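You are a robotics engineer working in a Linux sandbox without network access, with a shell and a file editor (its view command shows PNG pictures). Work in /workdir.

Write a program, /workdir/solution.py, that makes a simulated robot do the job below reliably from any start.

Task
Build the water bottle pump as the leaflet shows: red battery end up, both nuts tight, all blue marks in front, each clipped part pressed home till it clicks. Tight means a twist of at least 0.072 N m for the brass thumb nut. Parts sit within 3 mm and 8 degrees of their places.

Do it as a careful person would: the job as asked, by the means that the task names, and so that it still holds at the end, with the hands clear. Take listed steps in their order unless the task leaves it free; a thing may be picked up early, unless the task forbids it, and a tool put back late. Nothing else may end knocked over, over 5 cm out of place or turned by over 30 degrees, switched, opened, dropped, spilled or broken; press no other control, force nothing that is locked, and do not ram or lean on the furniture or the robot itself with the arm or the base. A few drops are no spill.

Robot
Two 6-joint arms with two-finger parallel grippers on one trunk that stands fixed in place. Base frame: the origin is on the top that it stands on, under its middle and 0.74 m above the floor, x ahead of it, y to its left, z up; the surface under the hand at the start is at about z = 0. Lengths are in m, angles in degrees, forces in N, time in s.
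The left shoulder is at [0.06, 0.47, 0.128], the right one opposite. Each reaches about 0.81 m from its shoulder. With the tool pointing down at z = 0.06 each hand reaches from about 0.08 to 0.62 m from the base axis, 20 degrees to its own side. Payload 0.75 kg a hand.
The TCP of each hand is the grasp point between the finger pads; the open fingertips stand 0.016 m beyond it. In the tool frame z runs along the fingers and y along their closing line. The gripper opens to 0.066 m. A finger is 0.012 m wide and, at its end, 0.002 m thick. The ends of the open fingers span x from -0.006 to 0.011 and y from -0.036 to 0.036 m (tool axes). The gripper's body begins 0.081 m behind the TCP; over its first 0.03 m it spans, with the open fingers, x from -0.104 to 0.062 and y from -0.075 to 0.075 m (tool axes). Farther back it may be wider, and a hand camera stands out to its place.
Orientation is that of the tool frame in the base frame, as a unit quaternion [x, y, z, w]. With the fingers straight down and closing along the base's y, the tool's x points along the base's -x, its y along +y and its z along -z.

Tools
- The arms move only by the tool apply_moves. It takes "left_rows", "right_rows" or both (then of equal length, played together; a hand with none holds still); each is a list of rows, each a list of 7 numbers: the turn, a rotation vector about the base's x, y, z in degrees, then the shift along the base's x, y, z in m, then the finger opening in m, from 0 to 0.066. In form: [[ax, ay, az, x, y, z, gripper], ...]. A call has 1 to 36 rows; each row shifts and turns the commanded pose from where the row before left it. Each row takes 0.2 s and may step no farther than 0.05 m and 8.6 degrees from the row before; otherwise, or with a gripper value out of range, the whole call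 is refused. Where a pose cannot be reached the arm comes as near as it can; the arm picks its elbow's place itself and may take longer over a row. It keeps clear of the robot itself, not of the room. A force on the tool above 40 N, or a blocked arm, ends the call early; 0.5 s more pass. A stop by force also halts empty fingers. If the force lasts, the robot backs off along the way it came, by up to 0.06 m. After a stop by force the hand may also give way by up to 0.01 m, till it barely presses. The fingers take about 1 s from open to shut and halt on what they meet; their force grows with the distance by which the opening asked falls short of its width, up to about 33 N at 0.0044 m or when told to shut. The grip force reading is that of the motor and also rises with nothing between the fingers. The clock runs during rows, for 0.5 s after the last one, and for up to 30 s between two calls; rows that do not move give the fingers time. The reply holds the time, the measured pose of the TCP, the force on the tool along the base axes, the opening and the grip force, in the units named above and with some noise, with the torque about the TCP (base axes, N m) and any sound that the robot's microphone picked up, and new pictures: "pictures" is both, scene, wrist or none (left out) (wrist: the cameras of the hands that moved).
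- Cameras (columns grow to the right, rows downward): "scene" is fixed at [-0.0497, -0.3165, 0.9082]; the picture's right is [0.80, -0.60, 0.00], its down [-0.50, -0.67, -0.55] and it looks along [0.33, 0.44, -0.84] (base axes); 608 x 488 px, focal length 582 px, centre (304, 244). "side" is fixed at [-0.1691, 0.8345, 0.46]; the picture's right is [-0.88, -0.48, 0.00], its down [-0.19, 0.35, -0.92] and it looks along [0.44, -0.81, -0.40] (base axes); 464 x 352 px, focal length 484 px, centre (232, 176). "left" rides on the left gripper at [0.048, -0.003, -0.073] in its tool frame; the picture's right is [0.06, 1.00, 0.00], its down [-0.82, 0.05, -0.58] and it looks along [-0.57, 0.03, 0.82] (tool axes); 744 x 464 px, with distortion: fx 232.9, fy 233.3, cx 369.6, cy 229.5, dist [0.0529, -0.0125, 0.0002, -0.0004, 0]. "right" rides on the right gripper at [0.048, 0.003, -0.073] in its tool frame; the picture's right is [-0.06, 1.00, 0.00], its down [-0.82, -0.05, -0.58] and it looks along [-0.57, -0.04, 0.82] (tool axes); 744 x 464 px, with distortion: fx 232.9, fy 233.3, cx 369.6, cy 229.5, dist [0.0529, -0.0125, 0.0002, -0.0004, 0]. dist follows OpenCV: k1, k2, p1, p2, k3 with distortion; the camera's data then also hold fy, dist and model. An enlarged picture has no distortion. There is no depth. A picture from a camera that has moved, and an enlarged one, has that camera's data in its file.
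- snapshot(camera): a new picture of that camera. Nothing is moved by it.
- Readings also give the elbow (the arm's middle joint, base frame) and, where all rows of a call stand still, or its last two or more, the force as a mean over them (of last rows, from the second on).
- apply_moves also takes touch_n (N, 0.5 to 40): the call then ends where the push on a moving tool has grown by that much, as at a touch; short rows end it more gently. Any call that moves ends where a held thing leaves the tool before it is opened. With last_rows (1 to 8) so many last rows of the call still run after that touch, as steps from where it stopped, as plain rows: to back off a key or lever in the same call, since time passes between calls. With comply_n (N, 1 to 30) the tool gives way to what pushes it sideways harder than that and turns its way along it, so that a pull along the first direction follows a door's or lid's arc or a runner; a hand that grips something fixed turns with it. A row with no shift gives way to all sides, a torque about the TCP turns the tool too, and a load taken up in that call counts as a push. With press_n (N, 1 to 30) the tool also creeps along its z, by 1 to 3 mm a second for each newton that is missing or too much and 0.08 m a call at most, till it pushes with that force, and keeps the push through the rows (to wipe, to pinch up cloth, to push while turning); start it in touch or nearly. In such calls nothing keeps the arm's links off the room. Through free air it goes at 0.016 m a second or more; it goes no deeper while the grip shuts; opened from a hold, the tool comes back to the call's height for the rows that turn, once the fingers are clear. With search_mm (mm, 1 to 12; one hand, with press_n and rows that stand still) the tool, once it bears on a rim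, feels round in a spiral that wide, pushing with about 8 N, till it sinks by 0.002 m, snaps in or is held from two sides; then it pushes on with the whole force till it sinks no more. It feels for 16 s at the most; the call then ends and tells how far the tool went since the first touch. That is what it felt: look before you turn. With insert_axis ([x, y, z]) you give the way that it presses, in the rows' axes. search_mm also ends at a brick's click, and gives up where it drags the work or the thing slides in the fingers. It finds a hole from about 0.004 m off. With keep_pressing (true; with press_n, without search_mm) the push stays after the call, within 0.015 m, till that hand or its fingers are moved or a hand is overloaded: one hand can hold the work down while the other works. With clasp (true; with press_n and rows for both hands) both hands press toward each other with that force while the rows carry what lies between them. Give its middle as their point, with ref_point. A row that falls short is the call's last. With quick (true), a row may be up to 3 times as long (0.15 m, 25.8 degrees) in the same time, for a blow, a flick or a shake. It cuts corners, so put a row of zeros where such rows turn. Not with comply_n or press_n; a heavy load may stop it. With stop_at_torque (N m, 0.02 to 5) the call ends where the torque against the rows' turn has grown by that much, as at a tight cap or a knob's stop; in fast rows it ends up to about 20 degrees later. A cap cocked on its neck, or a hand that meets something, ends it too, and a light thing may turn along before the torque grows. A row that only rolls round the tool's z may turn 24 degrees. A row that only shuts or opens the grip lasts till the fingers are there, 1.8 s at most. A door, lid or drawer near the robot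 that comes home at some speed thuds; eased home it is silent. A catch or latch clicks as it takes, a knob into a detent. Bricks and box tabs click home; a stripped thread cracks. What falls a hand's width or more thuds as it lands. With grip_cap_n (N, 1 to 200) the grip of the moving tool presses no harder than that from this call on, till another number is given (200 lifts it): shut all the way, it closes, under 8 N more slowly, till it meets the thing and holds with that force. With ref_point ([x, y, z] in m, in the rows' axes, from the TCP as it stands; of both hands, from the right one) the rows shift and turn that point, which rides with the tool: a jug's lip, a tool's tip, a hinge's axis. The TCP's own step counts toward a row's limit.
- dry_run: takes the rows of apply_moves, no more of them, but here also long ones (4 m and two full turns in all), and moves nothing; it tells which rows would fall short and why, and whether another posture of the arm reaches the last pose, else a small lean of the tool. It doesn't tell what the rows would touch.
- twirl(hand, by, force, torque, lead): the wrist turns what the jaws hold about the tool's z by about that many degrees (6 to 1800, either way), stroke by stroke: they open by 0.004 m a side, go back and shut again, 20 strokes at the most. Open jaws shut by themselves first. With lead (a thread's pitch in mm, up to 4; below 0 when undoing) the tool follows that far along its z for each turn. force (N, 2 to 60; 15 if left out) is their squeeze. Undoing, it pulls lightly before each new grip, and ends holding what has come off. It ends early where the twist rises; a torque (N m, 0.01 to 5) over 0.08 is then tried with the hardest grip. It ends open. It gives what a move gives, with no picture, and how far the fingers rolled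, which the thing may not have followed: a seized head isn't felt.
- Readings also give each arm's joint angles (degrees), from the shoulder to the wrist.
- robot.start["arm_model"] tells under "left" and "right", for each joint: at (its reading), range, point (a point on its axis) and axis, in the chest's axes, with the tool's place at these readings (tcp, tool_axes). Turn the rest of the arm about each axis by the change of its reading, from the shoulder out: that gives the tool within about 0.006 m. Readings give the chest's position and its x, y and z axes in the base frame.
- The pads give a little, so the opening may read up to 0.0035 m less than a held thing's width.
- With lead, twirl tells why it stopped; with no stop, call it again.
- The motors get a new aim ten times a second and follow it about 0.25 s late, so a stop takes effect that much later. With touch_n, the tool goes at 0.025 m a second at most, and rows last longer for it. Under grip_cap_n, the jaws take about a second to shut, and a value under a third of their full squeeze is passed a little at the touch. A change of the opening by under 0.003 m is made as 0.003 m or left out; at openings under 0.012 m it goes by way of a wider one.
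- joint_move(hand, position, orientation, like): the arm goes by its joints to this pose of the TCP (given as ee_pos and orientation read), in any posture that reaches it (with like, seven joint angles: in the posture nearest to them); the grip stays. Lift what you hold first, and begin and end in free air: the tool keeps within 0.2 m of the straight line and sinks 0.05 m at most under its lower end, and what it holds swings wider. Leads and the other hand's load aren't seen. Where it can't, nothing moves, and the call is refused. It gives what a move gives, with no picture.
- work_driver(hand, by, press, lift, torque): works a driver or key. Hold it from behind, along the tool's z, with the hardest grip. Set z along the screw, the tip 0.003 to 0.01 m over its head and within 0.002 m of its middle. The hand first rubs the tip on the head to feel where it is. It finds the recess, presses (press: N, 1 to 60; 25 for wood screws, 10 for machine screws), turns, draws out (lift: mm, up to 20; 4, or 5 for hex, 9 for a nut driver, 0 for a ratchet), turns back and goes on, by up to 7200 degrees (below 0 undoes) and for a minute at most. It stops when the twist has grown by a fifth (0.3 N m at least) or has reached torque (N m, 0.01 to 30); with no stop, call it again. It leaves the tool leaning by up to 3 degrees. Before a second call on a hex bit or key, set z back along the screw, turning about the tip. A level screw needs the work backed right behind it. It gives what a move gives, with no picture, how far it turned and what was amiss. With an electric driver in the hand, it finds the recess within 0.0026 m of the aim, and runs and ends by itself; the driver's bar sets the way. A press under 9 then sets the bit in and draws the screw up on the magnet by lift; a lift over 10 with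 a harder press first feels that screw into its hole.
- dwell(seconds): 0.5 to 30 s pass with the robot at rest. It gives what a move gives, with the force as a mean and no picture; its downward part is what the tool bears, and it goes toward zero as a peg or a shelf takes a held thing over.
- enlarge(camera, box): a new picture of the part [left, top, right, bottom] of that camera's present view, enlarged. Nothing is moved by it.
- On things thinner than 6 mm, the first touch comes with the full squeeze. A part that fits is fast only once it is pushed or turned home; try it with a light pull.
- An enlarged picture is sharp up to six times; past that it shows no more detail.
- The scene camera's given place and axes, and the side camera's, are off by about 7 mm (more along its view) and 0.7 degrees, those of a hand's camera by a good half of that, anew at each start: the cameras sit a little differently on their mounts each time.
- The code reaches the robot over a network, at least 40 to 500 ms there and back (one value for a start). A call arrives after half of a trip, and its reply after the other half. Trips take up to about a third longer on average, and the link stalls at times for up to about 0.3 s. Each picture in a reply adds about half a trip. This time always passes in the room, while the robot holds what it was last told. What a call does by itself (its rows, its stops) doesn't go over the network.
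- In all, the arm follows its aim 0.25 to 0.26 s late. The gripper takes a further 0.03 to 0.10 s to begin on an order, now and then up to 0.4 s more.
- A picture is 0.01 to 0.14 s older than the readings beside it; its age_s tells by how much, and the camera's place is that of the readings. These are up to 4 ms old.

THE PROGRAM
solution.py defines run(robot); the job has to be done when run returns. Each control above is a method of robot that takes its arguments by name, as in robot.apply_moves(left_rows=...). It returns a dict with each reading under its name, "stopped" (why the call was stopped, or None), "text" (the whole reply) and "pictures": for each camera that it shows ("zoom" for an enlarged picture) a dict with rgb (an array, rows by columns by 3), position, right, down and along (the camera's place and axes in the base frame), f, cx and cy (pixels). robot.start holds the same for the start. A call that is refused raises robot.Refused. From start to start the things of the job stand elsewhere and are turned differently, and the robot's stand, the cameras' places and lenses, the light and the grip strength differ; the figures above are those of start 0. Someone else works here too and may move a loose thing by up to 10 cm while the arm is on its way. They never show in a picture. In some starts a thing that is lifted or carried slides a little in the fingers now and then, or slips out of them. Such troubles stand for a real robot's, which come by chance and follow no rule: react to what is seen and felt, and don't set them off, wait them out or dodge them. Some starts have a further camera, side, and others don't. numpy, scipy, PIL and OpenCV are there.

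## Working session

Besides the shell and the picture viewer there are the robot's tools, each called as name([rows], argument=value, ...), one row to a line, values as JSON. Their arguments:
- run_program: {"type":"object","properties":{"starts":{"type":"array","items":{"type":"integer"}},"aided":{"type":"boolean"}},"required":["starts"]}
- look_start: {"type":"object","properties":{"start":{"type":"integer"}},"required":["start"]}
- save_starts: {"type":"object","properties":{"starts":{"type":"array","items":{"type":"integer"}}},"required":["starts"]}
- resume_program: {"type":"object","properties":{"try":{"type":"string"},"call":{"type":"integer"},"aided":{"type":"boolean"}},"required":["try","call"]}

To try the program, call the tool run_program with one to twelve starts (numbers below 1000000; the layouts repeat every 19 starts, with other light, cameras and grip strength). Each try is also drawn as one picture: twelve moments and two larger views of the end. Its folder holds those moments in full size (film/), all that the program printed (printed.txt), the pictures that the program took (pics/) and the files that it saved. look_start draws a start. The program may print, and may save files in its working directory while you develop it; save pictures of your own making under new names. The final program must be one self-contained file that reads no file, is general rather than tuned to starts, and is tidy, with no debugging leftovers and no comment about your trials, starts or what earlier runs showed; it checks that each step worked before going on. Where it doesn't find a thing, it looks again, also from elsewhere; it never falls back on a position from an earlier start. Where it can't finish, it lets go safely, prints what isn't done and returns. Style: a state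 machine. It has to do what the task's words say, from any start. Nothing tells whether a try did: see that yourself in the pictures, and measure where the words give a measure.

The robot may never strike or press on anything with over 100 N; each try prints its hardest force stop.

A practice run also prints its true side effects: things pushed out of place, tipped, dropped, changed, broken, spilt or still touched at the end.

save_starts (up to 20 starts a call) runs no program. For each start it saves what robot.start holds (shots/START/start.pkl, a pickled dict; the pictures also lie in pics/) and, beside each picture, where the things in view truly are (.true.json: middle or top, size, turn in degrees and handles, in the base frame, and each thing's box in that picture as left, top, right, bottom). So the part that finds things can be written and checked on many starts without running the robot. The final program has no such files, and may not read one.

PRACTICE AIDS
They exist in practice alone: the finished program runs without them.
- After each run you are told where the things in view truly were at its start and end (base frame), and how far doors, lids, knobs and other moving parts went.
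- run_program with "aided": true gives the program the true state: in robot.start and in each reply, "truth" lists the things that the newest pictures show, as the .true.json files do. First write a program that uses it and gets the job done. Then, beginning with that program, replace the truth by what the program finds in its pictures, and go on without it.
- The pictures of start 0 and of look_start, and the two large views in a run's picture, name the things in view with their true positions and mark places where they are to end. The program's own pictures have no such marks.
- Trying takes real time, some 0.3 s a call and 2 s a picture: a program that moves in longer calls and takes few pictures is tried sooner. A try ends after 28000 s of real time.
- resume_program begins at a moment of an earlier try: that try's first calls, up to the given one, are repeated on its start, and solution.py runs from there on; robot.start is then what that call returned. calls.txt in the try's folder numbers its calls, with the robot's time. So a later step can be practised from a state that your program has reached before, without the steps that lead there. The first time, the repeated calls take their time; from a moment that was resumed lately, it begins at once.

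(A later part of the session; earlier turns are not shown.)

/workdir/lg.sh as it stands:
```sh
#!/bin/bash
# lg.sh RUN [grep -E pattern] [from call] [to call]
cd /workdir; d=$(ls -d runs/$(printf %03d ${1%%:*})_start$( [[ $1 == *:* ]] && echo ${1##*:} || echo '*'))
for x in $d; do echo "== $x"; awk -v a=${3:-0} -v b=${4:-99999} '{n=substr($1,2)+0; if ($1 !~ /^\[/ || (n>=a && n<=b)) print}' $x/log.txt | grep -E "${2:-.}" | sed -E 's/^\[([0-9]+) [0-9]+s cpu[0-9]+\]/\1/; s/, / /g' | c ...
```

run_program(starts=[41,31,32,33,34,35,36,37,42,46,49,44])

```text
start 41: the program ran to its end; ended at 1882 s after 952 calls; force stops 0; side effects: none; picture: runs/032_start41/film.png
truly, at the start (base frame, m): red valve middle [0.394, 0.338, 0.017], turned -26.0 degrees; blue battery middle [0.328, 0.196, 0.042], turned 158.0 degrees; white spacer middle [0.31, 0.25, 0.043], turned -90.0 degrees; white spacer middle [0.31, 0.31, 0.043], turned -90.0 degrees; green circuit board middle [0.395, 0.25, 0.027], turned -90.0 degrees; blue lamp ring middle [0.146, -0.161, 0.004], turned 96.0 degrees; pump head middle [0.355, 0.365, 0.02], turned 75.0 degrees; pump motor middle [0.262, 0.137, 0.021], turned -40.0 degrees; brass thumb nut middle [0.24, -0.015, 0.014], turned -90.0 degrees; brass thumb nut middle [0.24, -0.07, 0.014], turned -90.0 degrees; black pump shell middle [0.415, -0.016, 0.038], turned 169.0 degrees; grey pump lid middle [0.304, -0.076, 0.022], turned 100.0 degrees; silver key middle [0.215, -0.138, 0.017], turned 42.0 degrees; steel spout middle [0.401, -0.114, 0.016], turned 142.0 degrees; tea towel middle [0.291, 0.532, 0.02], its own corners [[0.404, 0.457, 0.029], [0.404, 0.606, 0.005], [0.19, 0.606, 0.005], [0.182, 0.461, 0.024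]], 25% lying open; pump base middle [0.345, 0.085, 0.067], turned -90.0 degrees
truly, at the end (base frame, m): red valve middle [0.345, 0.096, 0.057], turned -102.0 degrees; blue battery middle [0.345, 0.07, 0.082], turned 102.0 degrees; white spacer middle [0.345, 0.051, 0.082], turned -135.0 degrees; white spacer middle [0.345, 0.119, 0.082], turned 26.0 degrees; green circuit board middle [0.344, 0.085, 0.121], turned -90.0 degrees; blue lamp ring middle [0.146, -0.161, 0.004], turned 96.0 degrees; pump head middle [0.345, 0.096, 0.066], turned -175.0 degrees; pump motor middle [0.345, 0.096, 0.092], turned 104.0 degrees; brass thumb nut middle [0.345, 0.119, 0.123], turned -114.0 degrees; brass thumb nut middle [0.345, 0.051, 0.123], turned -89.0 degrees; black pump shell middle [0.345, 0.085, 0.09], turned -93.0 degrees; grey pump lid middle [0.345, 0.085, 0.145], turned -92.0 degrees; silver key middle [0.215, -0.138, 0.017], turned 42.0 degrees; steel spout middle [0.496, -0.016, 0.007], turned 72.0 degrees; tea towel middle [0.291, 0.532, 0.02], its own corners [[0.404, 0.457, 0.029], [0.404, 0.606, 0.005], [0.19, 0.606, 0.005], [0.182, 0.461, 0.024]], 25% lying open; white towel tub middle [0.293, 0.53, 0.025], turned -90.0 degrees
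Not finished (the spout was not where it was expected). Not fitted: spout, ring, key

start 31: the program ran to its end; ended at 1712 s after 857 calls; force stops 0; side effects: none; picture: runs/032_start31/film.png
truly, at the start (base frame, m): red valve middle [0.278, 0.197, 0.017], turned -72.0 degrees; blue battery middle [0.31, 0.135, 0.042], turned -90.0 degrees; white spacer middle [0.31, 0.2, 0.043], turned -90.0 degrees; white spacer middle [0.31, 0.26, 0.043], turned -90.0 degrees; green circuit board middle [0.395, 0.2, 0.027], turned -90.0 degrees; blue lamp ring middle [0.118, -0.203, 0.004], turned -168.0 degrees; pump head middle [0.163, 0.354, 0.013], turned -127.0 degrees; pump motor middle [0.208, 0.133, 0.021], turned -57.0 degrees; brass thumb nut middle [0.24, -0.065, 0.014], turned -90.0 degrees; brass thumb nut middle [0.24, -0.12, 0.014], turned -90.0 degrees; black pump shell middle [0.433, -0.13, 0.038], turned -178.0 degrees; grey pump lid middle [0.32, -0.1, 0.022], turned -90.0 degrees; silver key middle [0.321, -0.291, 0.008], turned -176.0 degrees; steel spout middle [0.385, -0.215, 0.016], turned -171.0 degrees; pump base middle [0.345, 0.035, 0.067], turned -90.0 degrees; pump parts board middle [0.325, 0.035, 0.026], turned -90.0 degrees
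truly, at the end (base frame, m): red valve middle [0.345, 0.046, 0.057], turned 18.0 degrees; blue battery middle [0.346, 0.019, 0.082], turned 120.0 degrees; white spacer middle [0.345, 0.001, 0.082], turned -24.0 degrees; white spacer middle [0.345, 0.069, 0.082], turned -135.0 degrees; green circuit board middle [0.345, 0.035, 0.121], turned -90.0 degrees; blue lamp ring middle [0.118, -0.203, 0.004], turned -168.0 degrees; pump motor middle [0.345, 0.046, 0.092], turned 82.0 degrees; brass thumb nut middle [0.345, 0.069, 0.123], turned -45.0 degrees; brass thumb nut middle [0.346, 0.001, 0.123], turned -56.0 degrees; black pump shell middle [0.345, 0.035, 0.09], turned -91.0 degrees; grey pump lid middle [0.345, 0.035, 0.145], turned -90.0 degrees; silver key middle [0.321, -0.291, 0.008], turned -176.0 degrees; steel spout middle [0.216, 0.044, 0.011], turned 176.0 degrees; tea towel middle [0.291, 0.482, 0.02], its own corners [[0.404, 0.407, 0.029], [0.404, 0.556, 0.005], [0.19, 0.556, 0.005], [0.182, 0.411, 0.024]], 25% lying open; white towel tub middle [0.293, 0.48, 0.025], turned -90.0 degrees; teal vegetable brush middle [0.287, 0.686, 0.012], turned -178.0 degrees
Not finished (there is no way to bring the spout to its seat). Not fitted: spout, ring, key

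start 32: the program ran to its end; ended at 1950 s after 939 calls; force stops 0; side effects: none; picture: runs/032_start32/film.png
truly, at the start (base frame, m): red valve middle [0.253, 0.326, 0.017], turned -168.0 degrees; blue battery middle [0.291, 0.198, 0.042], turned 102.0 degrees; white spacer middle [0.31, 0.25, 0.043], turned -90.0 degrees; white spacer middle [0.31, 0.31, 0.043], turned -90.0 degrees; green circuit board middle [0.395, 0.25, 0.027], turned -90.0 degrees; blue lamp ring middle [0.349, -0.128, 0.013], turned -88.0 degrees; pump head middle [0.386, 0.337, 0.02], turned 35.0 degrees; pump motor middle [0.366, 0.175, 0.021], turned 150.0 degrees; brass thumb nut middle [0.269, -0.031, 0.014], turned 159.0 degrees; brass thumb nut middle [0.251, -0.122, 0.014], turned -123.0 degrees; black pump shell middle [0.436, -0.029, 0.038], turned -178.0 degrees; grey pump lid middle [0.32, -0.05, 0.022], turned -90.0 degrees; silver key middle [0.196, -0.155, 0.017], turned -171.0 degrees; steel spout middle [0.395, -0.165, 0.038], turned -90.0 degrees; pump base middle [0.345, 0.085, 0.067], turned -90.0 degrees; pump parts board middle [0.325, 0.085, 0.026], turned -90.0 degrees
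truly, at the end (base frame, m): red valve middle [0.345, 0.095, 0.057], turned 58.0 degrees; blue battery middle [0.345, 0.07, 0.082], turned -123.0 degrees; white spacer middle [0.346, 0.05, 0.082], turned -134.0 degrees; white spacer middle [0.345, 0.118, 0.082], turned -152.0 degrees; green circuit board middle [0.345, 0.084, 0.121], turned -90.0 degrees; blue lamp ring middle [0.345, 0.068, 0.153], turned -176.0 degrees; pump head middle [0.345, 0.096, 0.066], turned 152.0 degrees; pump motor middle [0.345, 0.096, 0.092], turned 81.0 degrees; brass thumb nut middle [0.345, 0.119, 0.123], turned -30.0 degrees; brass thumb nut middle [0.346, 0.051, 0.123], turned -171.0 degrees; black pump shell middle [0.345, 0.085, 0.09], turned -92.0 degrees; grey pump lid middle [0.345, 0.085, 0.145], turned -91.0 degrees; silver key middle [0.345, 0.069, 0.16], turned -83.0 degrees; steel spout middle [0.347, 0.143, 0.177], turned -91.0 degrees; tea towel middle [0.291, 0.532, 0.02], its own corners [[0.404, 0.457, 0.029], [0.404, 0.606, 0.005], [0.19, 0.606, 0.005], [0.182, 0.461, 0.024]], 25% lying open; white towel tub middle [0.293, 0.53, 0.025], turned -90.0 degrees

start 33: the program ran to its end; ended at 1873 s after 1012 calls; force stops 0; side effects: none; picture: runs/032_start33/film.png
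truly, at the start (base frame, m): red valve middle [0.25, 0.023, 0.017], turned -121.0 degrees; blue battery middle [0.31, 0.185, 0.042], turned -90.0 degrees; white spacer middle [0.31, 0.25, 0.043], turned -90.0 degrees; white spacer middle [0.31, 0.31, 0.043], turned -90.0 degrees; green circuit board middle [0.395, 0.25, 0.027], turned -90.0 degrees; blue lamp ring middle [0.271, -0.158, 0.013], turned -169.0 degrees; pump head middle [0.254, 0.287, 0.02], turned 23.0 degrees; pump motor middle [0.274, 0.091, 0.021], turned -155.0 degrees; brass thumb nut middle [0.24, -0.015, 0.014], turned -90.0 degrees; brass thumb nut middle [0.246, -0.109, 0.014], turned 174.0 degrees; black pump shell middle [0.414, -0.025, 0.038], turned 82.0 degrees; grey pump lid middle [0.32, -0.05, 0.022], turned -90.0 degrees; silver key middle [0.14, -0.152, 0.008], turned -67.0 degrees; steel spout middle [0.439, -0.14, 0.014], turned 134.0 degrees; pump base middle [0.345, 0.085, 0.067], turned -90.0 degrees; pump parts board middle [0.325, 0.085, 0.026], turned -90.0 degrees
truly, at the end (base frame, m): red valve middle [0.346, 0.095, 0.057], turned 84.0 degrees; blue battery middle [0.345, 0.069, 0.082], turned -140.0 degrees; white spacer middle [0.346, 0.117, 0.082], turned -136.0 degrees; white spacer middle [0.345, 0.05, 0.082], turned -146.0 degrees; green circuit board middle [0.345, 0.083, 0.121], turned -91.0 degrees; blue lamp ring middle [0.345, 0.069, 0.153], turned 68.0 degrees; pump head middle [0.346, 0.095, 0.066], turned 172.0 degrees; pump motor middle [0.346, 0.095, 0.092], turned 85.0 degrees; brass thumb nut middle [0.346, 0.118, 0.123], turned 9.0 degrees; brass thumb nut middle [0.345, 0.05, 0.123], turned -88.0 degrees; black pump shell middle [0.345,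 0.084, 0.09], turned -92.0 degrees; grey pump lid middle [0.345, 0.084, 0.145], turned -92.0 degrees; silver key middle [0.345, 0.068, 0.16], turned -39.0 degrees; steel spout middle [0.346, 0.143, 0.177], turned -91.0 degrees; tea towel middle [0.291, 0.532, 0.02], its own corners [[0.404, 0.457, 0.029], [0.404, 0.606, 0.005], [0.19, 0.606, 0.005], [0.182, 0.461, 0.024]], 25% lying open; white towel tub middle [0.293, 0.53, 0.025], turned -90.0 degrees

start 34: the program ran to its end; ended at 1666 s after 903 calls; force stops 0; side effects: none; picture: runs/032_start34/film.png
truly, at the start (base frame, m): red valve middle [0.294, 0.128, 0.017], turned -22.0 degrees; blue battery middle [0.31, 0.185, 0.042], turned -90.0 degrees; white spacer middle [0.31, 0.25, 0.043], turned -90.0 degrees; white spacer middle [0.31, 0.31, 0.043], turned -90.0 degrees; green circuit board middle [0.395, 0.25, 0.027], turned -90.0 degrees; blue lamp ring middle [0.344, -0.239, 0.009], turned 163.0 degrees; pump head middle [0.177, 0.267, 0.015], turned -84.0 degrees; pump motor middle [0.202, 0.203, 0.021], turned 27.0 degrees; brass thumb nut middle [0.256, -0.041, 0.014], turned -76.0 degrees; brass thumb nut middle [0.247, -0.082, 0.014], turned -60.0 degrees; black pump shell middle [0.381, -0.158, 0.056], turned 177.0 degrees; grey pump lid middle [0.169, -0.069, 0.018], turned 88.0 degrees; silver key middle [0.256, -0.167, 0.016], turned -174.0 degrees; steel spout middle [0.416, 0.094, 0.016], turned 120.0 degrees; pump base middle [0.345, 0.085, 0.067], turned -90.0 degrees; pump parts board middle [0.325, 0.085, 0.026], turned -90.0 degrees
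truly, at the end (base frame, m): red valve middle [0.345, 0.095, 0.057], turned -96.0 degrees; blue battery middle [0.346, 0.069, 0.082], turned -135.0 degrees; white spacer middle [0.345, 0.118, 0.082], turned -136.0 degrees; white spacer middle [0.346, 0.051, 0.082], turned -155.0 degrees; green circuit board middle [0.345, 0.085, 0.121], turned -89.0 degrees; blue lamp ring middle [0.345, 0.069, 0.153], turned -82.0 degrees; pump head middle [0.345, 0.096, 0.066], turned -24.0 degrees; pump motor middle [0.345, 0.096, 0.092], turned 97.0 degrees; brass thumb nut middle [0.346, 0.051, 0.123], turned -87.0 degrees; brass thumb nut middle [0.344, 0.119, 0.123], turned -70.0 degrees; black pump shell middle [0.345, 0.085, 0.09], turned -90.0 degrees; grey pump lid middle [0.345, 0.085, 0.145], turned -92.0 degrees; silver key middle [0.345, 0.069, 0.16], turned -128.0 degrees; steel spout middle [0.346, 0.144, 0.177], turned -89.0 degrees; tea towel middle [0.291, 0.532, 0.02], its own corners [[0.404, 0.457, 0.029], [0.404, 0.606, 0.005], [0.19, 0.606, 0.005], [0.182, 0.461, 0.024]], 25% lying open; white towel tub middle [0.293, 0.53, 0.025], turned -90.0 degrees

start 35: the program ran to its end; ended at 1439 s after 721 calls; force stops 2, the hardest at 49 N; side effects: none; picture: runs/032_start35/film.png
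truly, at the start (base frame, m): red valve middle [0.362, 0.17, 0.017], turned -103.0 degrees; blue battery middle [0.291, 0.173, 0.042], turned 65.0 degrees; white spacer middle [0.31, 0.25, 0.043], turned -90.0 degrees; white spacer middle [0.31, 0.31, 0.043], turned -90.0 degrees; green circuit board middle [0.395, 0.25, 0.027], turned -90.0 degrees; blue lamp ring middle [0.35, -0.227, 0.012], turned -68.0 degrees; pump head middle [0.14, 0.346, 0.011], turned -77.0 degrees; pump motor middle [0.271, 0.116, 0.021], turned 1.0 degrees; brass thumb nut middle [0.264, -0.018, 0.014], turned 3.0 degrees; brass thumb nut middle [0.26, -0.098, 0.014], turned 44.0 degrees; black pump shell middle [0.444, 0.083, 0.038], turned 77.0 degrees; grey pump lid middle [0.32, -0.05, 0.022], turned -90.0 degrees; silver key middle [0.265, -0.136, 0.017], turned -27.0 degrees; steel spout middle [0.469, -0.097, 0.011], turned -99.0 degrees; pump base middle [0.345, 0.085, 0.067], turned -90.0 degrees; pump parts board middle [0.325, 0.085, 0.026], turned -90.0 degrees
truly, at the end (base frame, m): red valve middle [0.345, 0.096, 0.057], turned 138.0 degrees; blue battery middle [0.345, 0.07, 0.082], turned -159.0 degrees; white spacer middle [0.344, 0.051, 0.082], turned -144.0 degrees; white spacer middle [0.346, 0.119, 0.082], turned -144.0 degrees; green circuit board middle [0.344, 0.085, 0.121], turned -92.0 degrees; blue lamp ring middle [0.35, -0.229, 0.012], turned -69.0 degrees; pump head middle [0.345, 0.096, 0.066], turned 139.0 degrees; pump motor middle [0.345, 0.096, 0.092], turned 96.0 degrees; brass thumb nut middle [0.346, 0.119, 0.123], turned -7.0 degrees; brass thumb nut middle [0.344, 0.051, 0.123], turned -70.0 degrees; black pump shell middle [0.409, -0.019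, 0.038], turned 57.0 degrees; grey pump lid middle [0.314, -0.054, 0.022], turned -89.0 degrees; silver key middle [0.265, -0.136, 0.017], turned -27.0 degrees; steel spout middle [0.469, -0.097, 0.011], turned -99.0 degrees; tea towel middle [0.291, 0.532, 0.02], its own corners [[0.404, 0.457, 0.029], [0.404, 0.606, 0.005], [0.19, 0.606, 0.005], [0.182, 0.461, 0.024]], 25% lying open; white towel tub middle [0.293, 0.53, 0.025], turned -90.0 degrees
Not finished (there is no way to bring the shell to its seat). Not fitted: shell, lid, spout, ring, key

start 36: the program ran to its end; ended at 1829 s after 965 calls; force stops 0; side effects: none; picture: runs/032_start36/film.png
truly, at the start (base frame, m): red valve middle [0.446, 0.244, 0.017], turned -175.0 degrees; blue battery middle [0.298, 0.159, 0.042], turned -98.0 degrees; white spacer middle [0.31, 0.2, 0.043], turned -90.0 degrees; white spacer middle [0.31, 0.26, 0.043], turned -90.0 degrees; green circuit board middle [0.395, 0.2, 0.027], turned -90.0 degrees; blue lamp ring middle [0.352, -0.251, 0.013], turned 2.0 degrees; pump head middle [0.364, 0.333, 0.02], turned 57.0 degrees; pump motor middle [0.247, 0.32, 0.021], turned 52.0 degrees; brass thumb nut middle [0.24, -0.065, 0.014], turned -90.0 degrees; brass thumb nut middle [0.24, -0.12, 0.014], turned -90.0 degrees; black pump shell middle [0.448, 0.023, 0.038], turned -126.0 degrees; grey pump lid middle [0.319, -0.087, 0.022], turned 31.0 degrees; silver key middle [0.314, -0.191, 0.017], turned 34.0 degrees; steel spout middle [0.435, -0.09, 0.016], turned -151.0 degrees; pump base middle [0.345, 0.035, 0.067], turned -90.0 degrees; pump parts board middle [0.325, 0.035, 0.026], turned -90.0 degrees
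truly, at the end (base frame, m): red valve middle [0.346, 0.045, 0.057], turned 98.0 degrees; blue battery middle [0.345, 0.019, 0.082], turned -122.0 degrees; white spacer middle [0.346, 0.069, 0.082], turned -127.0 degrees; white spacer middle [0.345, 0.001, 0.082], turned 112.0 degrees; green circuit board middle [0.345, 0.035, 0.121], turned -92.0 degrees; blue lamp ring middle [0.345, 0.02, 0.153], turned -58.0 degrees; pump head middle [0.345, 0.046, 0.066], turned -5.0 degrees; pump motor middle [0.345, 0.046, 0.092], turned 86.0 degrees; black pump shell middle [0.345, 0.035, 0.09], turned -92.0 degrees; grey pump lid middle [0.345, 0.035, 0.145], turned -91.0 degrees; silver key middle [0.345, 0.019, 0.16], turned -27.0 degrees; steel spout middle [0.349, 0.094, 0.177], turned -95.0 degrees; tea towel middle [0.291, 0.482, 0.02], its own corners [[0.404, 0.407, 0.029], [0.404, 0.556, 0.005], [0.19, 0.556, 0.005], [0.182, 0.411, 0.024]], 25% lying open; white towel tub middle [0.293, 0.48, 0.025], turned -90.0 degrees; teal vegetable brush middle [0.287, 0.686, 0.012], turned -178.0 degrees; green staff t-shirt middle [0.588, 0.348, 0.048], its own corners (two of the hem, then the upper outer ends) [[0.682, 0.356, 0.008], [0.578, 0.329, 0.006], [0.668, 0.477, 0.016], [0.657, 0.288, 0.005]], the middle of its top edge [0.477, 0.38, 0.008], 12% lying open

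start 37: the program ran to its end; ended at 1567 s after 723 calls; force stops 0; side effects: none; picture: runs/032_start37/film.png
truly, at the start (base frame, m): red valve middle [0.264, 0.114, 0.017], turned -128.0 degrees; blue battery middle [0.31, 0.135, 0.042], turned -90.0 degrees; white spacer middle [0.31, 0.2, 0.043], turned -90.0 degrees; white spacer middle [0.31, 0.26, 0.043], turned -90.0 degrees; green circuit board middle [0.395, 0.2, 0.027], turned -90.0 degrees; blue lamp ring middle [0.316, -0.284, 0.01], turned 106.0 degrees; pump head middle [0.284, 0.051, 0.02], turned 11.0 degrees; pump motor middle [0.195, 0.182, 0.021], turned 28.0 degrees; brass thumb nut middle [0.24, -0.065, 0.014], turned -90.0 degrees; brass thumb nut middle [0.24, -0.12, 0.014], turned -90.0 degrees; black pump shell middle [0.458, -0.015, 0.038], turned 96.0 degrees; grey pump lid middle [0.332, -0.149, 0.022], turned -55.0 degrees; silver key middle [0.204, -0.176, 0.017], turned -95.0 degrees; steel spout middle [0.439, -0.129, 0.016], turned -114.0 degrees; pump base middle [0.345, 0.035, 0.067], turned -90.0 degrees; pump parts board middle [0.325, 0.035, 0.026], turned -90.0 degrees
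truly, at the end (base frame, m): 
Not finished (the shell was not where it was expected). Not fitted: shell, lid, spout, ring, key

start 42: the program ran to its end; ended at 1710 s after 918 calls; force stops 0; side effects: none; picture: runs/032_start42/film.png
truly, at the start (base frame, m): red valve middle [0.255, 0.166, 0.017], turned -104.0 degrees; blue battery middle [0.3, 0.105, 0.042], turned 1.0 degrees; white spacer middle [0.31, 0.2, 0.043], turned -90.0 degrees; white spacer middle [0.31, 0.26, 0.043], turned -90.0 degrees; green circuit board middle [0.395, 0.2, 0.027], turned -90.0 degrees; blue lamp ring middle [0.346, -0.314, 0.004], turned 107.0 degrees; pump head middle [0.256, 0.098, 0.02], turned -8.0 degrees; pump motor middle [0.236, 0.004, 0.021], turned 103.0 degrees; brass thumb nut middle [0.24, -0.065, 0.014], turned -90.0 degrees; brass thumb nut middle [0.243, -0.146, 0.014], turned 136.0 degrees; black pump shell middle [0.435, 0.079, 0.038], turned 84.0 degrees; grey pump lid middle [0.32, -0.1, 0.022], turned -90.0 degrees; silver key middle [0.289, -0.191, 0.017], turned -52.0 degrees; steel spout middle [0.464, -0.089, 0.014], turned -129.0 degrees; pump base middle [0.345, 0.035, 0.067], turned -90.0 degrees; pump parts board middle [0.325, 0.035, 0.026], turned -90.0 degrees
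truly, at the end (base frame, m): red valve middle [0.346, 0.046, 0.057], turned -121.0 degrees; blue battery middle [0.345, 0.02, 0.082], turned -94.0 degrees; white spacer middle [0.345, 0.001, 0.082], turned 115.0 degrees; white spacer middle [0.346, 0.069, 0.082], turned 43.0 degrees; green circuit board middle [0.345, 0.035, 0.121], turned -91.0 degrees; blue lamp ring middle [0.346, 0.02, 0.155], turned -46.0 degrees; pump head middle [0.346, 0.046, 0.066], turned -100.0 degrees; pump motor middle [0.346, 0.046, 0.092], turned 80.0 degrees; brass thumb nut middle [0.345, 0.001, 0.123], turned -125.0 degrees; brass thumb nut middle [0.346, 0.069, 0.123], turned -98.0 degrees; black pump shell middle [0.345, 0.035, 0.09], turned -93.0 degrees; grey pump lid middle [0.346, 0.036, 0.146], turned -92.0 degrees; silver key middle [0.345, 0.02, 0.161], turned -128.0 degrees; steel spout middle [0.348, 0.095, 0.178], turned -92.0 degrees; tea towel middle [0.291, 0.482, 0.02], its own corners [[0.404, 0.407, 0.029], [0.404, 0.556, 0.005], [0.19, 0.556, 0.005], [0.182, 0.411, 0.024]], 25% lying open; white towel tub middle [0.293, 0.48, 0.025], turned -90.0 degrees

start 46: the program ran to its end; ended at 1789 s after 993 calls; force stops 0; side effects: none; picture: runs/032_start46/film.png
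truly, at the start (base frame, m): red valve middle [0.338, 0.347, 0.017], turned 169.0 degrees; blue battery middle [0.31, 0.185, 0.042], turned -90.0 degrees; white spacer middle [0.31, 0.25, 0.043], turned -90.0 degrees; white spacer middle [0.31, 0.31, 0.043], turned -90.0 degrees; green circuit board middle [0.395, 0.25, 0.027], turned -90.0 degrees; blue lamp ring middle [0.329, -0.284, 0.004], turned -116.0 degrees; pump head middle [0.212, 0.357, 0.02], turned -80.0 degrees; pump motor middle [0.263, 0.163, 0.021], turned 134.0 degrees; brass thumb nut middle [0.24, -0.015, 0.014], turned -90.0 degrees; brass thumb nut middle [0.229, -0.092, 0.014], turned -170.0 degrees; black pump shell middle [0.442, 0.078, 0.038], turned 85.0 degrees; grey pump lid middle [0.32, -0.05, 0.022], turned -90.0 degrees; silver key middle [0.199, -0.136, 0.017], turned 47.0 degrees; steel spout middle [0.442, -0.095, 0.016], turned -150.0 degrees; tea towel middle [0.291, 0.532, 0.02], its own corners [[0.404, 0.457, 0.029], [0.404, 0.606, 0.005], [0.19, 0.606, 0.005], [0.182, 0.461, 0.024]], 25% lying open; white towel tub middle [0.293, 0.53, 0.025], turned -90.0 degrees
truly, at the end (base frame, m): red valve middle [0.346, 0.095, 0.057], turned 50.0 degrees; blue battery middle [0.346, 0.069, 0.082], turned -140.0 degrees; white spacer middle [0.345, 0.118, 0.082], turned -137.0 degrees; white spacer middle [0.345, 0.05, 0.082], turned -152.0 degrees; green circuit board middle [0.345, 0.084, 0.121], turned -91.0 degrees; blue lamp ring middle [0.344, 0.069, 0.153], turned 30.0 degrees; pump head middle [0.345, 0.096, 0.066], turned 44.0 degrees; pump motor middle [0.345, 0.096, 0.092], turned 81.0 degrees; brass thumb nut middle [0.345, 0.119, 0.123], turned 100.0 degrees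; black pump shell middle [0.345, 0.085, 0.09], turned -92.0 degrees; grey pump lid middle [0.345, 0.085, 0.145], turned -92.0 degrees; silver key middle [0.345, 0.069, 0.16], turned 47.0 degrees; steel spout middle [0.347, 0.144, 0.177], turned -91.0 degrees; tea towel middle [0.291, 0.532, 0.02], its own corners [[0.404, 0.457, 0.029], [0.404, 0.606, 0.005], [0.19, 0.606, 0.005], [0.182, 0.461, 0.024]], 25% lying open; white towel tub middle [0.293, 0.53, 0.025], turned -90.0 degrees; green staff t-shirt middle [0.588, 0.398, 0.048], its own corners (two of the hem, then the upper outer ends) [[0.682, 0.406, 0.008], [0.578, 0.378, 0.006], [0.668, 0.527, 0.016], [0.657, 0.338, 0.005]], the middle of its top edge [0.477, 0.43, 0.008], 12% lying open

start 49: the program ran to its end; ended at 1829 s after 1029 calls; force stops 0; side effects: none; picture: runs/032_start49/film.png
truly, at the start (base frame, m): red valve middle [0.272, 0.296, 0.017], turned 65.0 degrees; blue battery middle [0.31, 0.185, 0.042], turned -90.0 degrees; white spacer middle [0.31, 0.25, 0.043], turned -90.0 degrees; white spacer middle [0.31, 0.31, 0.043], turned -90.0 degrees; green circuit board middle [0.395, 0.25, 0.027], turned -90.0 degrees; blue lamp ring middle [0.28, -0.158, 0.013], turned -55.0 degrees; pump head middle [0.481, 0.248, 0.013], turned 90.0 degrees; pump motor middle [0.407, 0.359, 0.021], turned -65.0 degrees; brass thumb nut middle [0.24, -0.015, 0.014], turned -90.0 degrees; brass thumb nut middle [0.225, -0.123, 0.014], turned 25.0 degrees; black pump shell middle [0.458, 0.132, 0.038], turned -118.0 degrees; grey pump lid middle [0.124, -0.117, 0.013], turned 133.0 degrees; silver key middle [0.306, -0.243, 0.008], turned 65.0 degrees; steel spout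 middle [0.428, -0.186, 0.015], turned 40.0 degrees; pump base middle [0.345, 0.085, 0.067], turned -90.0 degrees; pump parts board middle [0.325, 0.085, 0.026], turned -90.0 degrees
truly, at the end (base frame, m): red valve middle [0.346, 0.095, 0.058], turned 140.0 degrees; blue battery middle [0.345, 0.068, 0.082], turned -136.0 degrees; white spacer middle [0.344, 0.05, 0.082], turned -139.0 degrees; white spacer middle [0.346, 0.117, 0.082], turned 24.0 degrees; green circuit board middle [0.345, 0.083, 0.121], turned -92.0 degrees; blue lamp ring middle [0.344, 0.067, 0.153], turned 157.0 degrees; pump head middle [0.345, 0.095, 0.066], turned -87.0 degrees; pump motor middle [0.345, 0.095, 0.092], turned 61.0 degrees; brass thumb nut middle [0.346, 0.118, 0.123], turned -139.0 degrees; brass thumb nut middle [0.345, 0.05, 0.123], turned -134.0 degrees; black pump shell middle [0.345, 0.084, 0.09], turned -94.0 degrees; grey pump lid middle [0.345, 0.084, 0.145], turned -93.0 degrees; silver key middle [0.344, 0.068, 0.16], turned -177.0 degrees; steel spout middle [0.348, 0.143, 0.177], turned -93.0 degrees; tea towel middle [0.291, 0.532, 0.02], its own corners [[0.404, 0.457, 0.029], [0.404, 0.606, 0.005], [0.19, 0.606, 0.005], [0.182, 0.461, 0.024]], 25% lying open; white towel tub middle [0.293, 0.53, 0.025], turned -90.0 degrees

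start 44: the program ran to its end; ended at 1713 s after 951 calls; force stops 0; side effects: none; picture: runs/032_start44/film.png
truly, at the start (base frame, m): red valve middle [0.202, 0.203, 0.017], turned 159.0 degrees; blue battery middle [0.334, 0.154, 0.042], turned 174.0 degrees; white spacer middle [0.31, 0.2, 0.043], turned -90.0 degrees; white spacer middle [0.31, 0.26, 0.043], turned -90.0 degrees; green circuit board middle [0.395, 0.2, 0.027], turned -90.0 degrees; blue lamp ring middle [0.185, -0.221, 0.011], turned 117.0 degrees; pump head middle [0.148, 0.351, 0.011], turned 178.0 degrees; pump motor middle [0.246, 0.0, 0.021], turned 163.0 degrees; brass thumb nut middle [0.247, -0.109, 0.014], turned 171.0 degrees; brass thumb nut middle [0.259, -0.173, 0.014], turned -151.0 degrees; black pump shell middle [0.448, -0.11, 0.038], turned 12.0 degrees; grey pump lid middle [0.32, -0.1, 0.022], turned -90.0 degrees; silver key middle [0.315, -0.269, 0.017], turned 114.0 degrees; steel spout middle [0.394, -0.203, 0.016], turned -166.0 degrees; pump base middle [0.345, 0.035, 0.067], turned -90.0 degrees; pump parts board middle [0.325, 0.035, 0.026], turned -90.0 degrees
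truly, at the end (base frame, m): red valve middle [0.345, 0.046, 0.057], turned 129.0 degrees; blue battery middle [0.345, 0.02, 0.082], turned 72.0 degrees; white spacer middle [0.344, 0.002, 0.082], turned -28.0 degrees; white spacer middle [0.344, 0.069, 0.082], turned 28.0 degrees; green circuit board middle [0.344, 0.036, 0.121], turned -90.0 degrees; blue lamp ring middle [0.184, -0.221, 0.011], turned 119.0 degrees; pump head middle [0.345, 0.046, 0.066], turned 43.0 degrees; pump motor middle [0.345, 0.046, 0.092], turned 86.0 degrees; brass thumb nut middle [0.345, 0.069, 0.123], turned -126.0 degrees; brass thumb nut middle [0.344, 0.001, 0.123], turned 168.0 degrees; black pump shell middle [0.345, 0.035, 0.09], turned -93.0 degrees; grey pump lid middle [0.345, 0.035, 0.145], turned -92.0 degrees; silver key middle [0.315, -0.269, 0.017], turned 114.0 degrees; steel spout middle [0.226, -0.007, 0.021], turned -93.0 degrees; tea towel middle [0.291, 0.482, 0.02], its own corners [[0.404, 0.407, 0.029], [0.404, 0.556, 0.005], [0.19, 0.556, 0.005], [0.182, 0.411, 0.024]], 25% lying open; white towel tub middle [0.293, 0.48, 0.025], turned -90.0 degrees
Not finished (there is no way to bring the spout to its seat). Not fitted: spout, ring, key
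```

```bash
cd /workdir; cp -r src src_ctx8a; python3 sm.py 32 | cut -c1-600
```

```text
== 31 (L12) calls 856 snaps 4 at spout: 611 shove shell; 614 [shell] right hand has met something; 620 shove shell; 820 [spout] there is no way to bring spout to its seat; 823 [spout] there is no way to bring spout to its seat; 826 [spout] there is no way to bring spout to its seat; 829 [spout] there is no way to bring spout to its seat; 832 [spout] there is no way to bring spout to its seat; 835 [spout] there is no way to bring spout to its seat; 838 [spout] there is no way to bring spout to its seat; 841 [spout] there is no way to bring spout to its seat; 844 giving_up 
== 32 (L13) calls 938 snaps 6 at None: 724 [lid] left hand has met something 
== 33 (L14) calls 1011 snaps 6 at None: 959 [key] left hand has met something 
== 34 (L15) calls 902 snaps 6 at None: 441 sunk nut #1 3.362; 715 [spout] there is no way to bring spout to its seat; 721 shove spout 
== 35 (L16) calls 720 snaps 2 at shell: 162 [head]  24 (left hand): force on tool passed its limit at 49 N (rea; 164 [head]  8 (left hand): force on tool passed its limit at 41 N (read; 665 shove shell; 682 [shell] there is no way to bring shell to its seat; 688 [shell] there is no way to bring shell to its seat; 694 [shell] there is no way to bring shell to its seat; 700 [shell] there is no way to bring shell to its seat; 706 [shell] there is no way to bring shell to its seat; 712 [shell] there is no way to bring shell to its seat; 718 [shell] there is no way to bring shell to its seat; 720 g
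== 36 (L17) calls 964 snaps 6 at None: 551 [nut] fingers do not get round nut; 592 shove shell; 606 [shell] there is no way to bring shell to its seat; 612 shove shell; 626 [shell] there is no way to bring shell to its seat; 632 shove shell; 870 squaring 
== 37 (L18) calls 722 snaps 2 at shell: 306 sunk spacer #1 0.161; 586 [nut] fingers do not get round nut; 629 shove shell; 672 [shell] shell was not where it was expected; 680 [shell] shell was not where it was expected; 688 [shell] shell was not where it was expected; 696 [shell] shell was not where it was expected; 704 [shell] shell was not where it was expected; 712 [shell] shell was not where it was expected; 720 [shell] shell was not where it was expected; 722 giving_up 
== 41 (L3) calls 951 snaps 4 at spout: 335 [spacer] spacer was not where it was expected; 345 [spacer] spacer was not where it was expected; 353 [spacer] spacer was not where it was expected; 361 [spacer] spacer was not where it was expected; 369 [spacer] spacer was not where it was expected; 377 [spacer] spacer was not where it was expected; 395 [spacer] spacer was not where it was expected; 437 sunk spacer #1 0.549; 579 [nut] left hand has met something; 850 gauge spout 0.301; 853 [spout] spout has been moved; 864 gauge spout 0.339; 867 [spout] spout has been moved; 919 heard thud ...
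== 42 (L4) calls 917 snaps 6 at None: 611 shove shell 
== 44 (L6) calls 950 snaps 4 at spout: 865 sunk lid #1 1.045; 915 [spout] spout is held so that its seat is out of reach; 918 [spout] there is no way to bring spout to its seat; 921 [spout] there is no way to bring spout to its seat; 924 [spout] there is no way to bring spout to its seat; 927 [spout] there is no way to bring spout to its seat; 930 [spout] there is no way to bring spout to its seat; 933 [spout] there is no way to bring spout to its seat; 937 [spout] there is no way to bring spout to its seat; 940 giving_up 
== 46 (L8) calls 992 snaps 6 at None: 82 [valve] there is no way to bring valve to its seat; 231 [motor]  12 (left hand): held thing left tool; 318 sunk motor #2 1.592; 675 shove shell 
== 49 (L11) calls 1027 snaps 6 at None: 163 [head] there is no way to bring head to its seat 
```

```bash
cd /workdir && W=230 ./lg.sh 32:31 "plan spout|hold spout|gauge spout|gripped|last look|TROUBLE" 780 824; W=230 ./lg.sh 32:44 "plan spout|hold spout|gauge spout|gripped|last look|TROUBLE" 870 920; W=230 ./lg.sh 32:41 "plan spout|hold spout|gauge spout|gripped|last look|TROUBLE|thud|stopped|inspect" 825 935
```

```text
== runs/032_start31
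791 plan spout 1.84 r(36,-23 t12@-78 x@-81 p90 c0.0 o4.5) r(24,1 t51@103 x@-90 p90 c0.0 o7.0) l(24,4 t40@-90 x@-172 p0 c0.0 o7.0) l(35,6 t0@0 x@-90 p0 c0.0 o3.0)
796 last look spout 0.549 191 [0.04 -0.18 0.1 0.13 0.12 -0.35]
801 gripped 13.5 14.7 33.0
803 hold spout [1.0 0.84] 0.571 98 [-0.01 1.97 0.12 -0.03 0.03 -0.14] 13.5
803 plan spout 1.63 held r(24,1 t53@103 x@-90 p92 c0 o7.0) l(24,4 t40@-90 x@-172 p0 c0.0 o7.0) l(35,6 t0@0 x@-90 p0 c0.0 o3.0)
809 gauge spout [1.0 0.83] 0.59 340 [0.37 -1.71 0.34 0.86 0.2 -0.29] 13.5
812 last look spout 0.606 149 [0.31 0.17 0.05 -0.08 0.38 0.07]
817 gripped 5.8 6.9 33.1
820 hold spout [1.0 1.03] 0.515 77 [0.01 13.22 -0.22 2.03 0.2 -0.84] 5.8
820 plan spout inf
820 TROUBLE there is no way to bring the spout to its seat
823 hold spout [1.0 0.83] 0.5 74 [0.06 0.09 -0.09 0.03 -0.04 0.04] 5.8
823 plan spout inf
823 TROUBLE there is no way to bring the spout to its seat
== runs/032_start44
878 plan spout 2.052 r(36,-22 t13@-4 x@105 p90 c0.0 o4.5) r(26,-1 t50@127 x@120 p90 c0.0 o7.0) l(24,2 t40@-60 x@-134 p0 c0.0 o7.0) l(34,7 t0@0 x@-92 p0 c0.0 o3.0)
882 last look spout 0.554 232 [0.23 -0.15 0.08 -0.17 -0.02 -0.94]
887 gripped 13.5 14.7 32.8
889 hold spout [1.0 0.84] 0.62 167 [-0.46 2.38 0.39 -0.12 -0.02 1.0] 13.5
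889 plan spout 1.554 held r(26,-1 t47@127 x@121 p87 c0 o7.0) l(24,2 t40@-60 x@-134 p0 c0.0 o7.0) l(34,7 t0@0 x@-92 p0 c0.0 o3.0)
895 gauge spout [1.0 0.62] 0.614 230 [-0.7 -1.44 -0.77 -0.0 -0.21 -1.36] 13.5
898 last look spout 0.576 150 [0.05 0.34 0.12 0.3 0.27 0.2]
903 gripped 5.9 6.9 33.1
907 hold spout [1.0 0.83] 0.628 75 [-0.17 1.72 -0.49 0.77 0.32 0.0] 5.9
907 plan spout 0.073 held l(34,7 t1@80 x@-93 p1 c0 o3.0)
915 gauge spout [1.0 1.01] 0.373 336 [0.19 11.03 1.25 3.6 0.28 -1.15] 5.9
915 TROUBLE the spout is held so that its seat is out of reach
918 hold spout [1.0 0.94] 0.437 92 [1.58 3.97 -1.15 3.15 -0.69 0.34] 5.9
918 plan spout inf
918 TROUBLE there is no way to bring the spout to its seat
== runs/032_start41
834 inspect spout 0.465 [0.03 0.46 0.63] [6.85 20.85 -19.5] [-1.0 -0.02 -0.04]
834 plan spout 1.71 r(37,-11 t3@-109 x@-128 p90 c0.0 o7.0) r(31,3 t50@120 x@-60 p90 c0.0 o7.0) l(29,5 t40@-60 x@30 p0 c0.0 o7.0) l(35,11 t0@0 x@-92 p0 c0.0 o3.0)
837 last look spout 0.528 183 [0.04 0.17 -0.05 -0.15 0.25 -0.58]
842 gripped 13.3 14.7 33.6
844 hold spout [1.0 0.82] 0.585 101 [-0.03 1.84 0.43 -0.69 -0.16 -0.36] 13.3
844 plan spout 1.622 held r(31,3 t52@120 x@-59 p92 c0 o7.0) l(29,5 t40@-60 x@30 p0 c0.0 o7.0) l(35,11 t0@0 x@-92 p0 c0.0 o3.0)
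850 gauge spout [1.0 0.84] 0.301 328 [-0.44 -0.61 0.13 -0.31 0.13 -0.12] 13.3
853 last look spout 0.209 147 [0.16 0.11 0.02 0.6 -0.02 0.03]
853 TROUBLE the spout has been moved
857 hold spout [1.0 0.84] 0.52 103 [-0.06 0.7 0.14 0.36 -0.15 0.06] 13.7
857 plan spout 1.692 held r(30,1 t53@77 x@-88 p92 c0 o7.0) l(30,4 t40@-90 x@-8 p0 c0.0 o7.0) l(35,11 t0@0 x@-92 p0 c0.0 o3.0)
864 gauge spout [1.0 0.84] 0.339 345 [-1.37 -2.14 0.53 -1.24 0.24 0.56] 13.7
867 last look spout 0.288 150 [0.02 -0.13 -0.18 0.44 -0.55 0.27]
867 TROUBLE the spout has been moved
870 hold spout [1.0 0.84] 0.489 105 [-0.03 1.29 -0.35 0.79 -0.09 0.32] 13.7
870 plan spout 1.817 held r(33,11 t72@99 x@-88 p91 c0 o7.0) l(33,13 t20@-90 x@9 p0 c0.0 o7.0) l(35,11 t0@0 x@-92 p0 c0.0 o3.0)
877 gauge spout [1.0 0.84] 0.369 372 [0.55 -1.3 -0.06 0.25 -0.18 -0.64] 13.7
880 last look spout 0.31 149 [-0.04 -0.08 -0.12 0.28 -0.1 0.17]
885 gripped 5.9 6.9 32.9
888 hold spout [1.0 0.54] 0.322 96 [0.24 -0.57 0.07 -0.26 -0.28 -0.02] 5.9
888 plan spout 0.049 held l(35,11 t1@-114 x@-92 p1 c0 o3.0)
897 gauge spout [1.0 0.18] 0.426 334 [0.28 0.49 0.37 -0.61 -0.09 -0.23] 5.9
919    > apply_moves {} None ["left joints allow a turn about the tool's z of: [310.0 -30.0]" 'heard: thud']
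929 inspect spout 0.461 [0.24 0.46 0.34] [30.45 -45.35 -136.33] [-0.02 0.08 1.0]
929 plan spout inf
929 TROUBLE there is no way to bring the spout to its seat
935 inspect spout 0.433 [0.06 0.43 0.33] [-34.61 -12.45 -25.08] [-1.0 -0.07 0.0]
935 plan spout inf
935 TROUBLE there is no way to bring the spout to its seat
```

```bash
cd /workdir && export OMP_NUM_THREADS=1 OPENBLAS_NUM_THREADS=1; cat show.py; python3 show.py 32:44 hold,gauge spout 2,5; cp v/a.png v/b.png; python3 show.py 32:31 hold,last spout 2,4; W=170 ./lg.sh 32:41 "" 897 922 | grep -v "approach\|None \[\]"
```

```text
from dev import *
# show.py run kinds(comma) [names] [max]
ims=[];r=sys.argv[1];tags=sys.argv[2].split(',');names=sys.argv[3] if len(sys.argv)>3 else '';sl=eval('slice('+sys.argv[4]+')') if len(sys.argv)>4 else slice(None)
for r in r.split(','):
  for d in [d for d in kept(r) if d['tag'][0] in tags and (not names or d['tag'][1] in names)][sl]:
    t=d['tag']
    for v in d['views']:
        im=draw(asview(v),[Body(BASE if t[0]=='pump' else KINDS[t[1]].shape,t[2])],crop=False,size=560)[:,90:-90].copy()
        cv2.putText(im,f"{r} {d['call']} {t[0]} {t[1]}",(4,14),0,.5,(0,255,255));ims.append(im)
tile(ims,'v/a.png',4)
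== runs/032_start41
897 gauge spout [1.0 0.18] 0.426 334 [0.28 0.49 0.37 -0.61 -0.09 -0.23] 5.9
897 pump 0.74 410 [0.13 0.04 0.17 0.05 0.01 -0.01] [0.0 0.0 -2.13 -0.1 0.39 -0.05]
907   sink 4.0 [0.2 -0.28 6.56] [2.0 -2.5 1.3] 
908   sink 4.364 [0.6 -0.3 3.76] [2.6 -4.1 2.6] 
909   sink 4.0 [0.2 -0.11 1.56] [2.3 -3.8 2.1] 
910   sink 4.0 [0.23 -0.13 1.14] [4.4 -3.3 6.5] 
911   sink 6.5 [0.44 -0.34 1.0] [2.5 -2.2 7.9] 
911 sunk spout 0 1.0
911 STATE releasing spout 
912   press 8 [0.08 0.52 0.01] [-1.6 2.2 7.0] 
913   press 14 [0.42 0.52 -0.21] [0.9 -1.4 14.4] 
914   press 20 [0.51 0.51 -0.31] [0.7 -0.4 18.8] 
915   press 25 [0.05 1.76 -3.79] [-0.8 1.3 18.5] 
916   press 30 [0.58 0.74 -4.69] [2.0 -3.0 29.5] 
917   press 34 [0.42 0.8 -4.81] [1.4 -2.1 33.0] 
919    > apply_moves {} None ["left joints allow a turn about the tool's z of: [310.0 -30.0]" 'heard: thud']
919 STATE checking spout 
```

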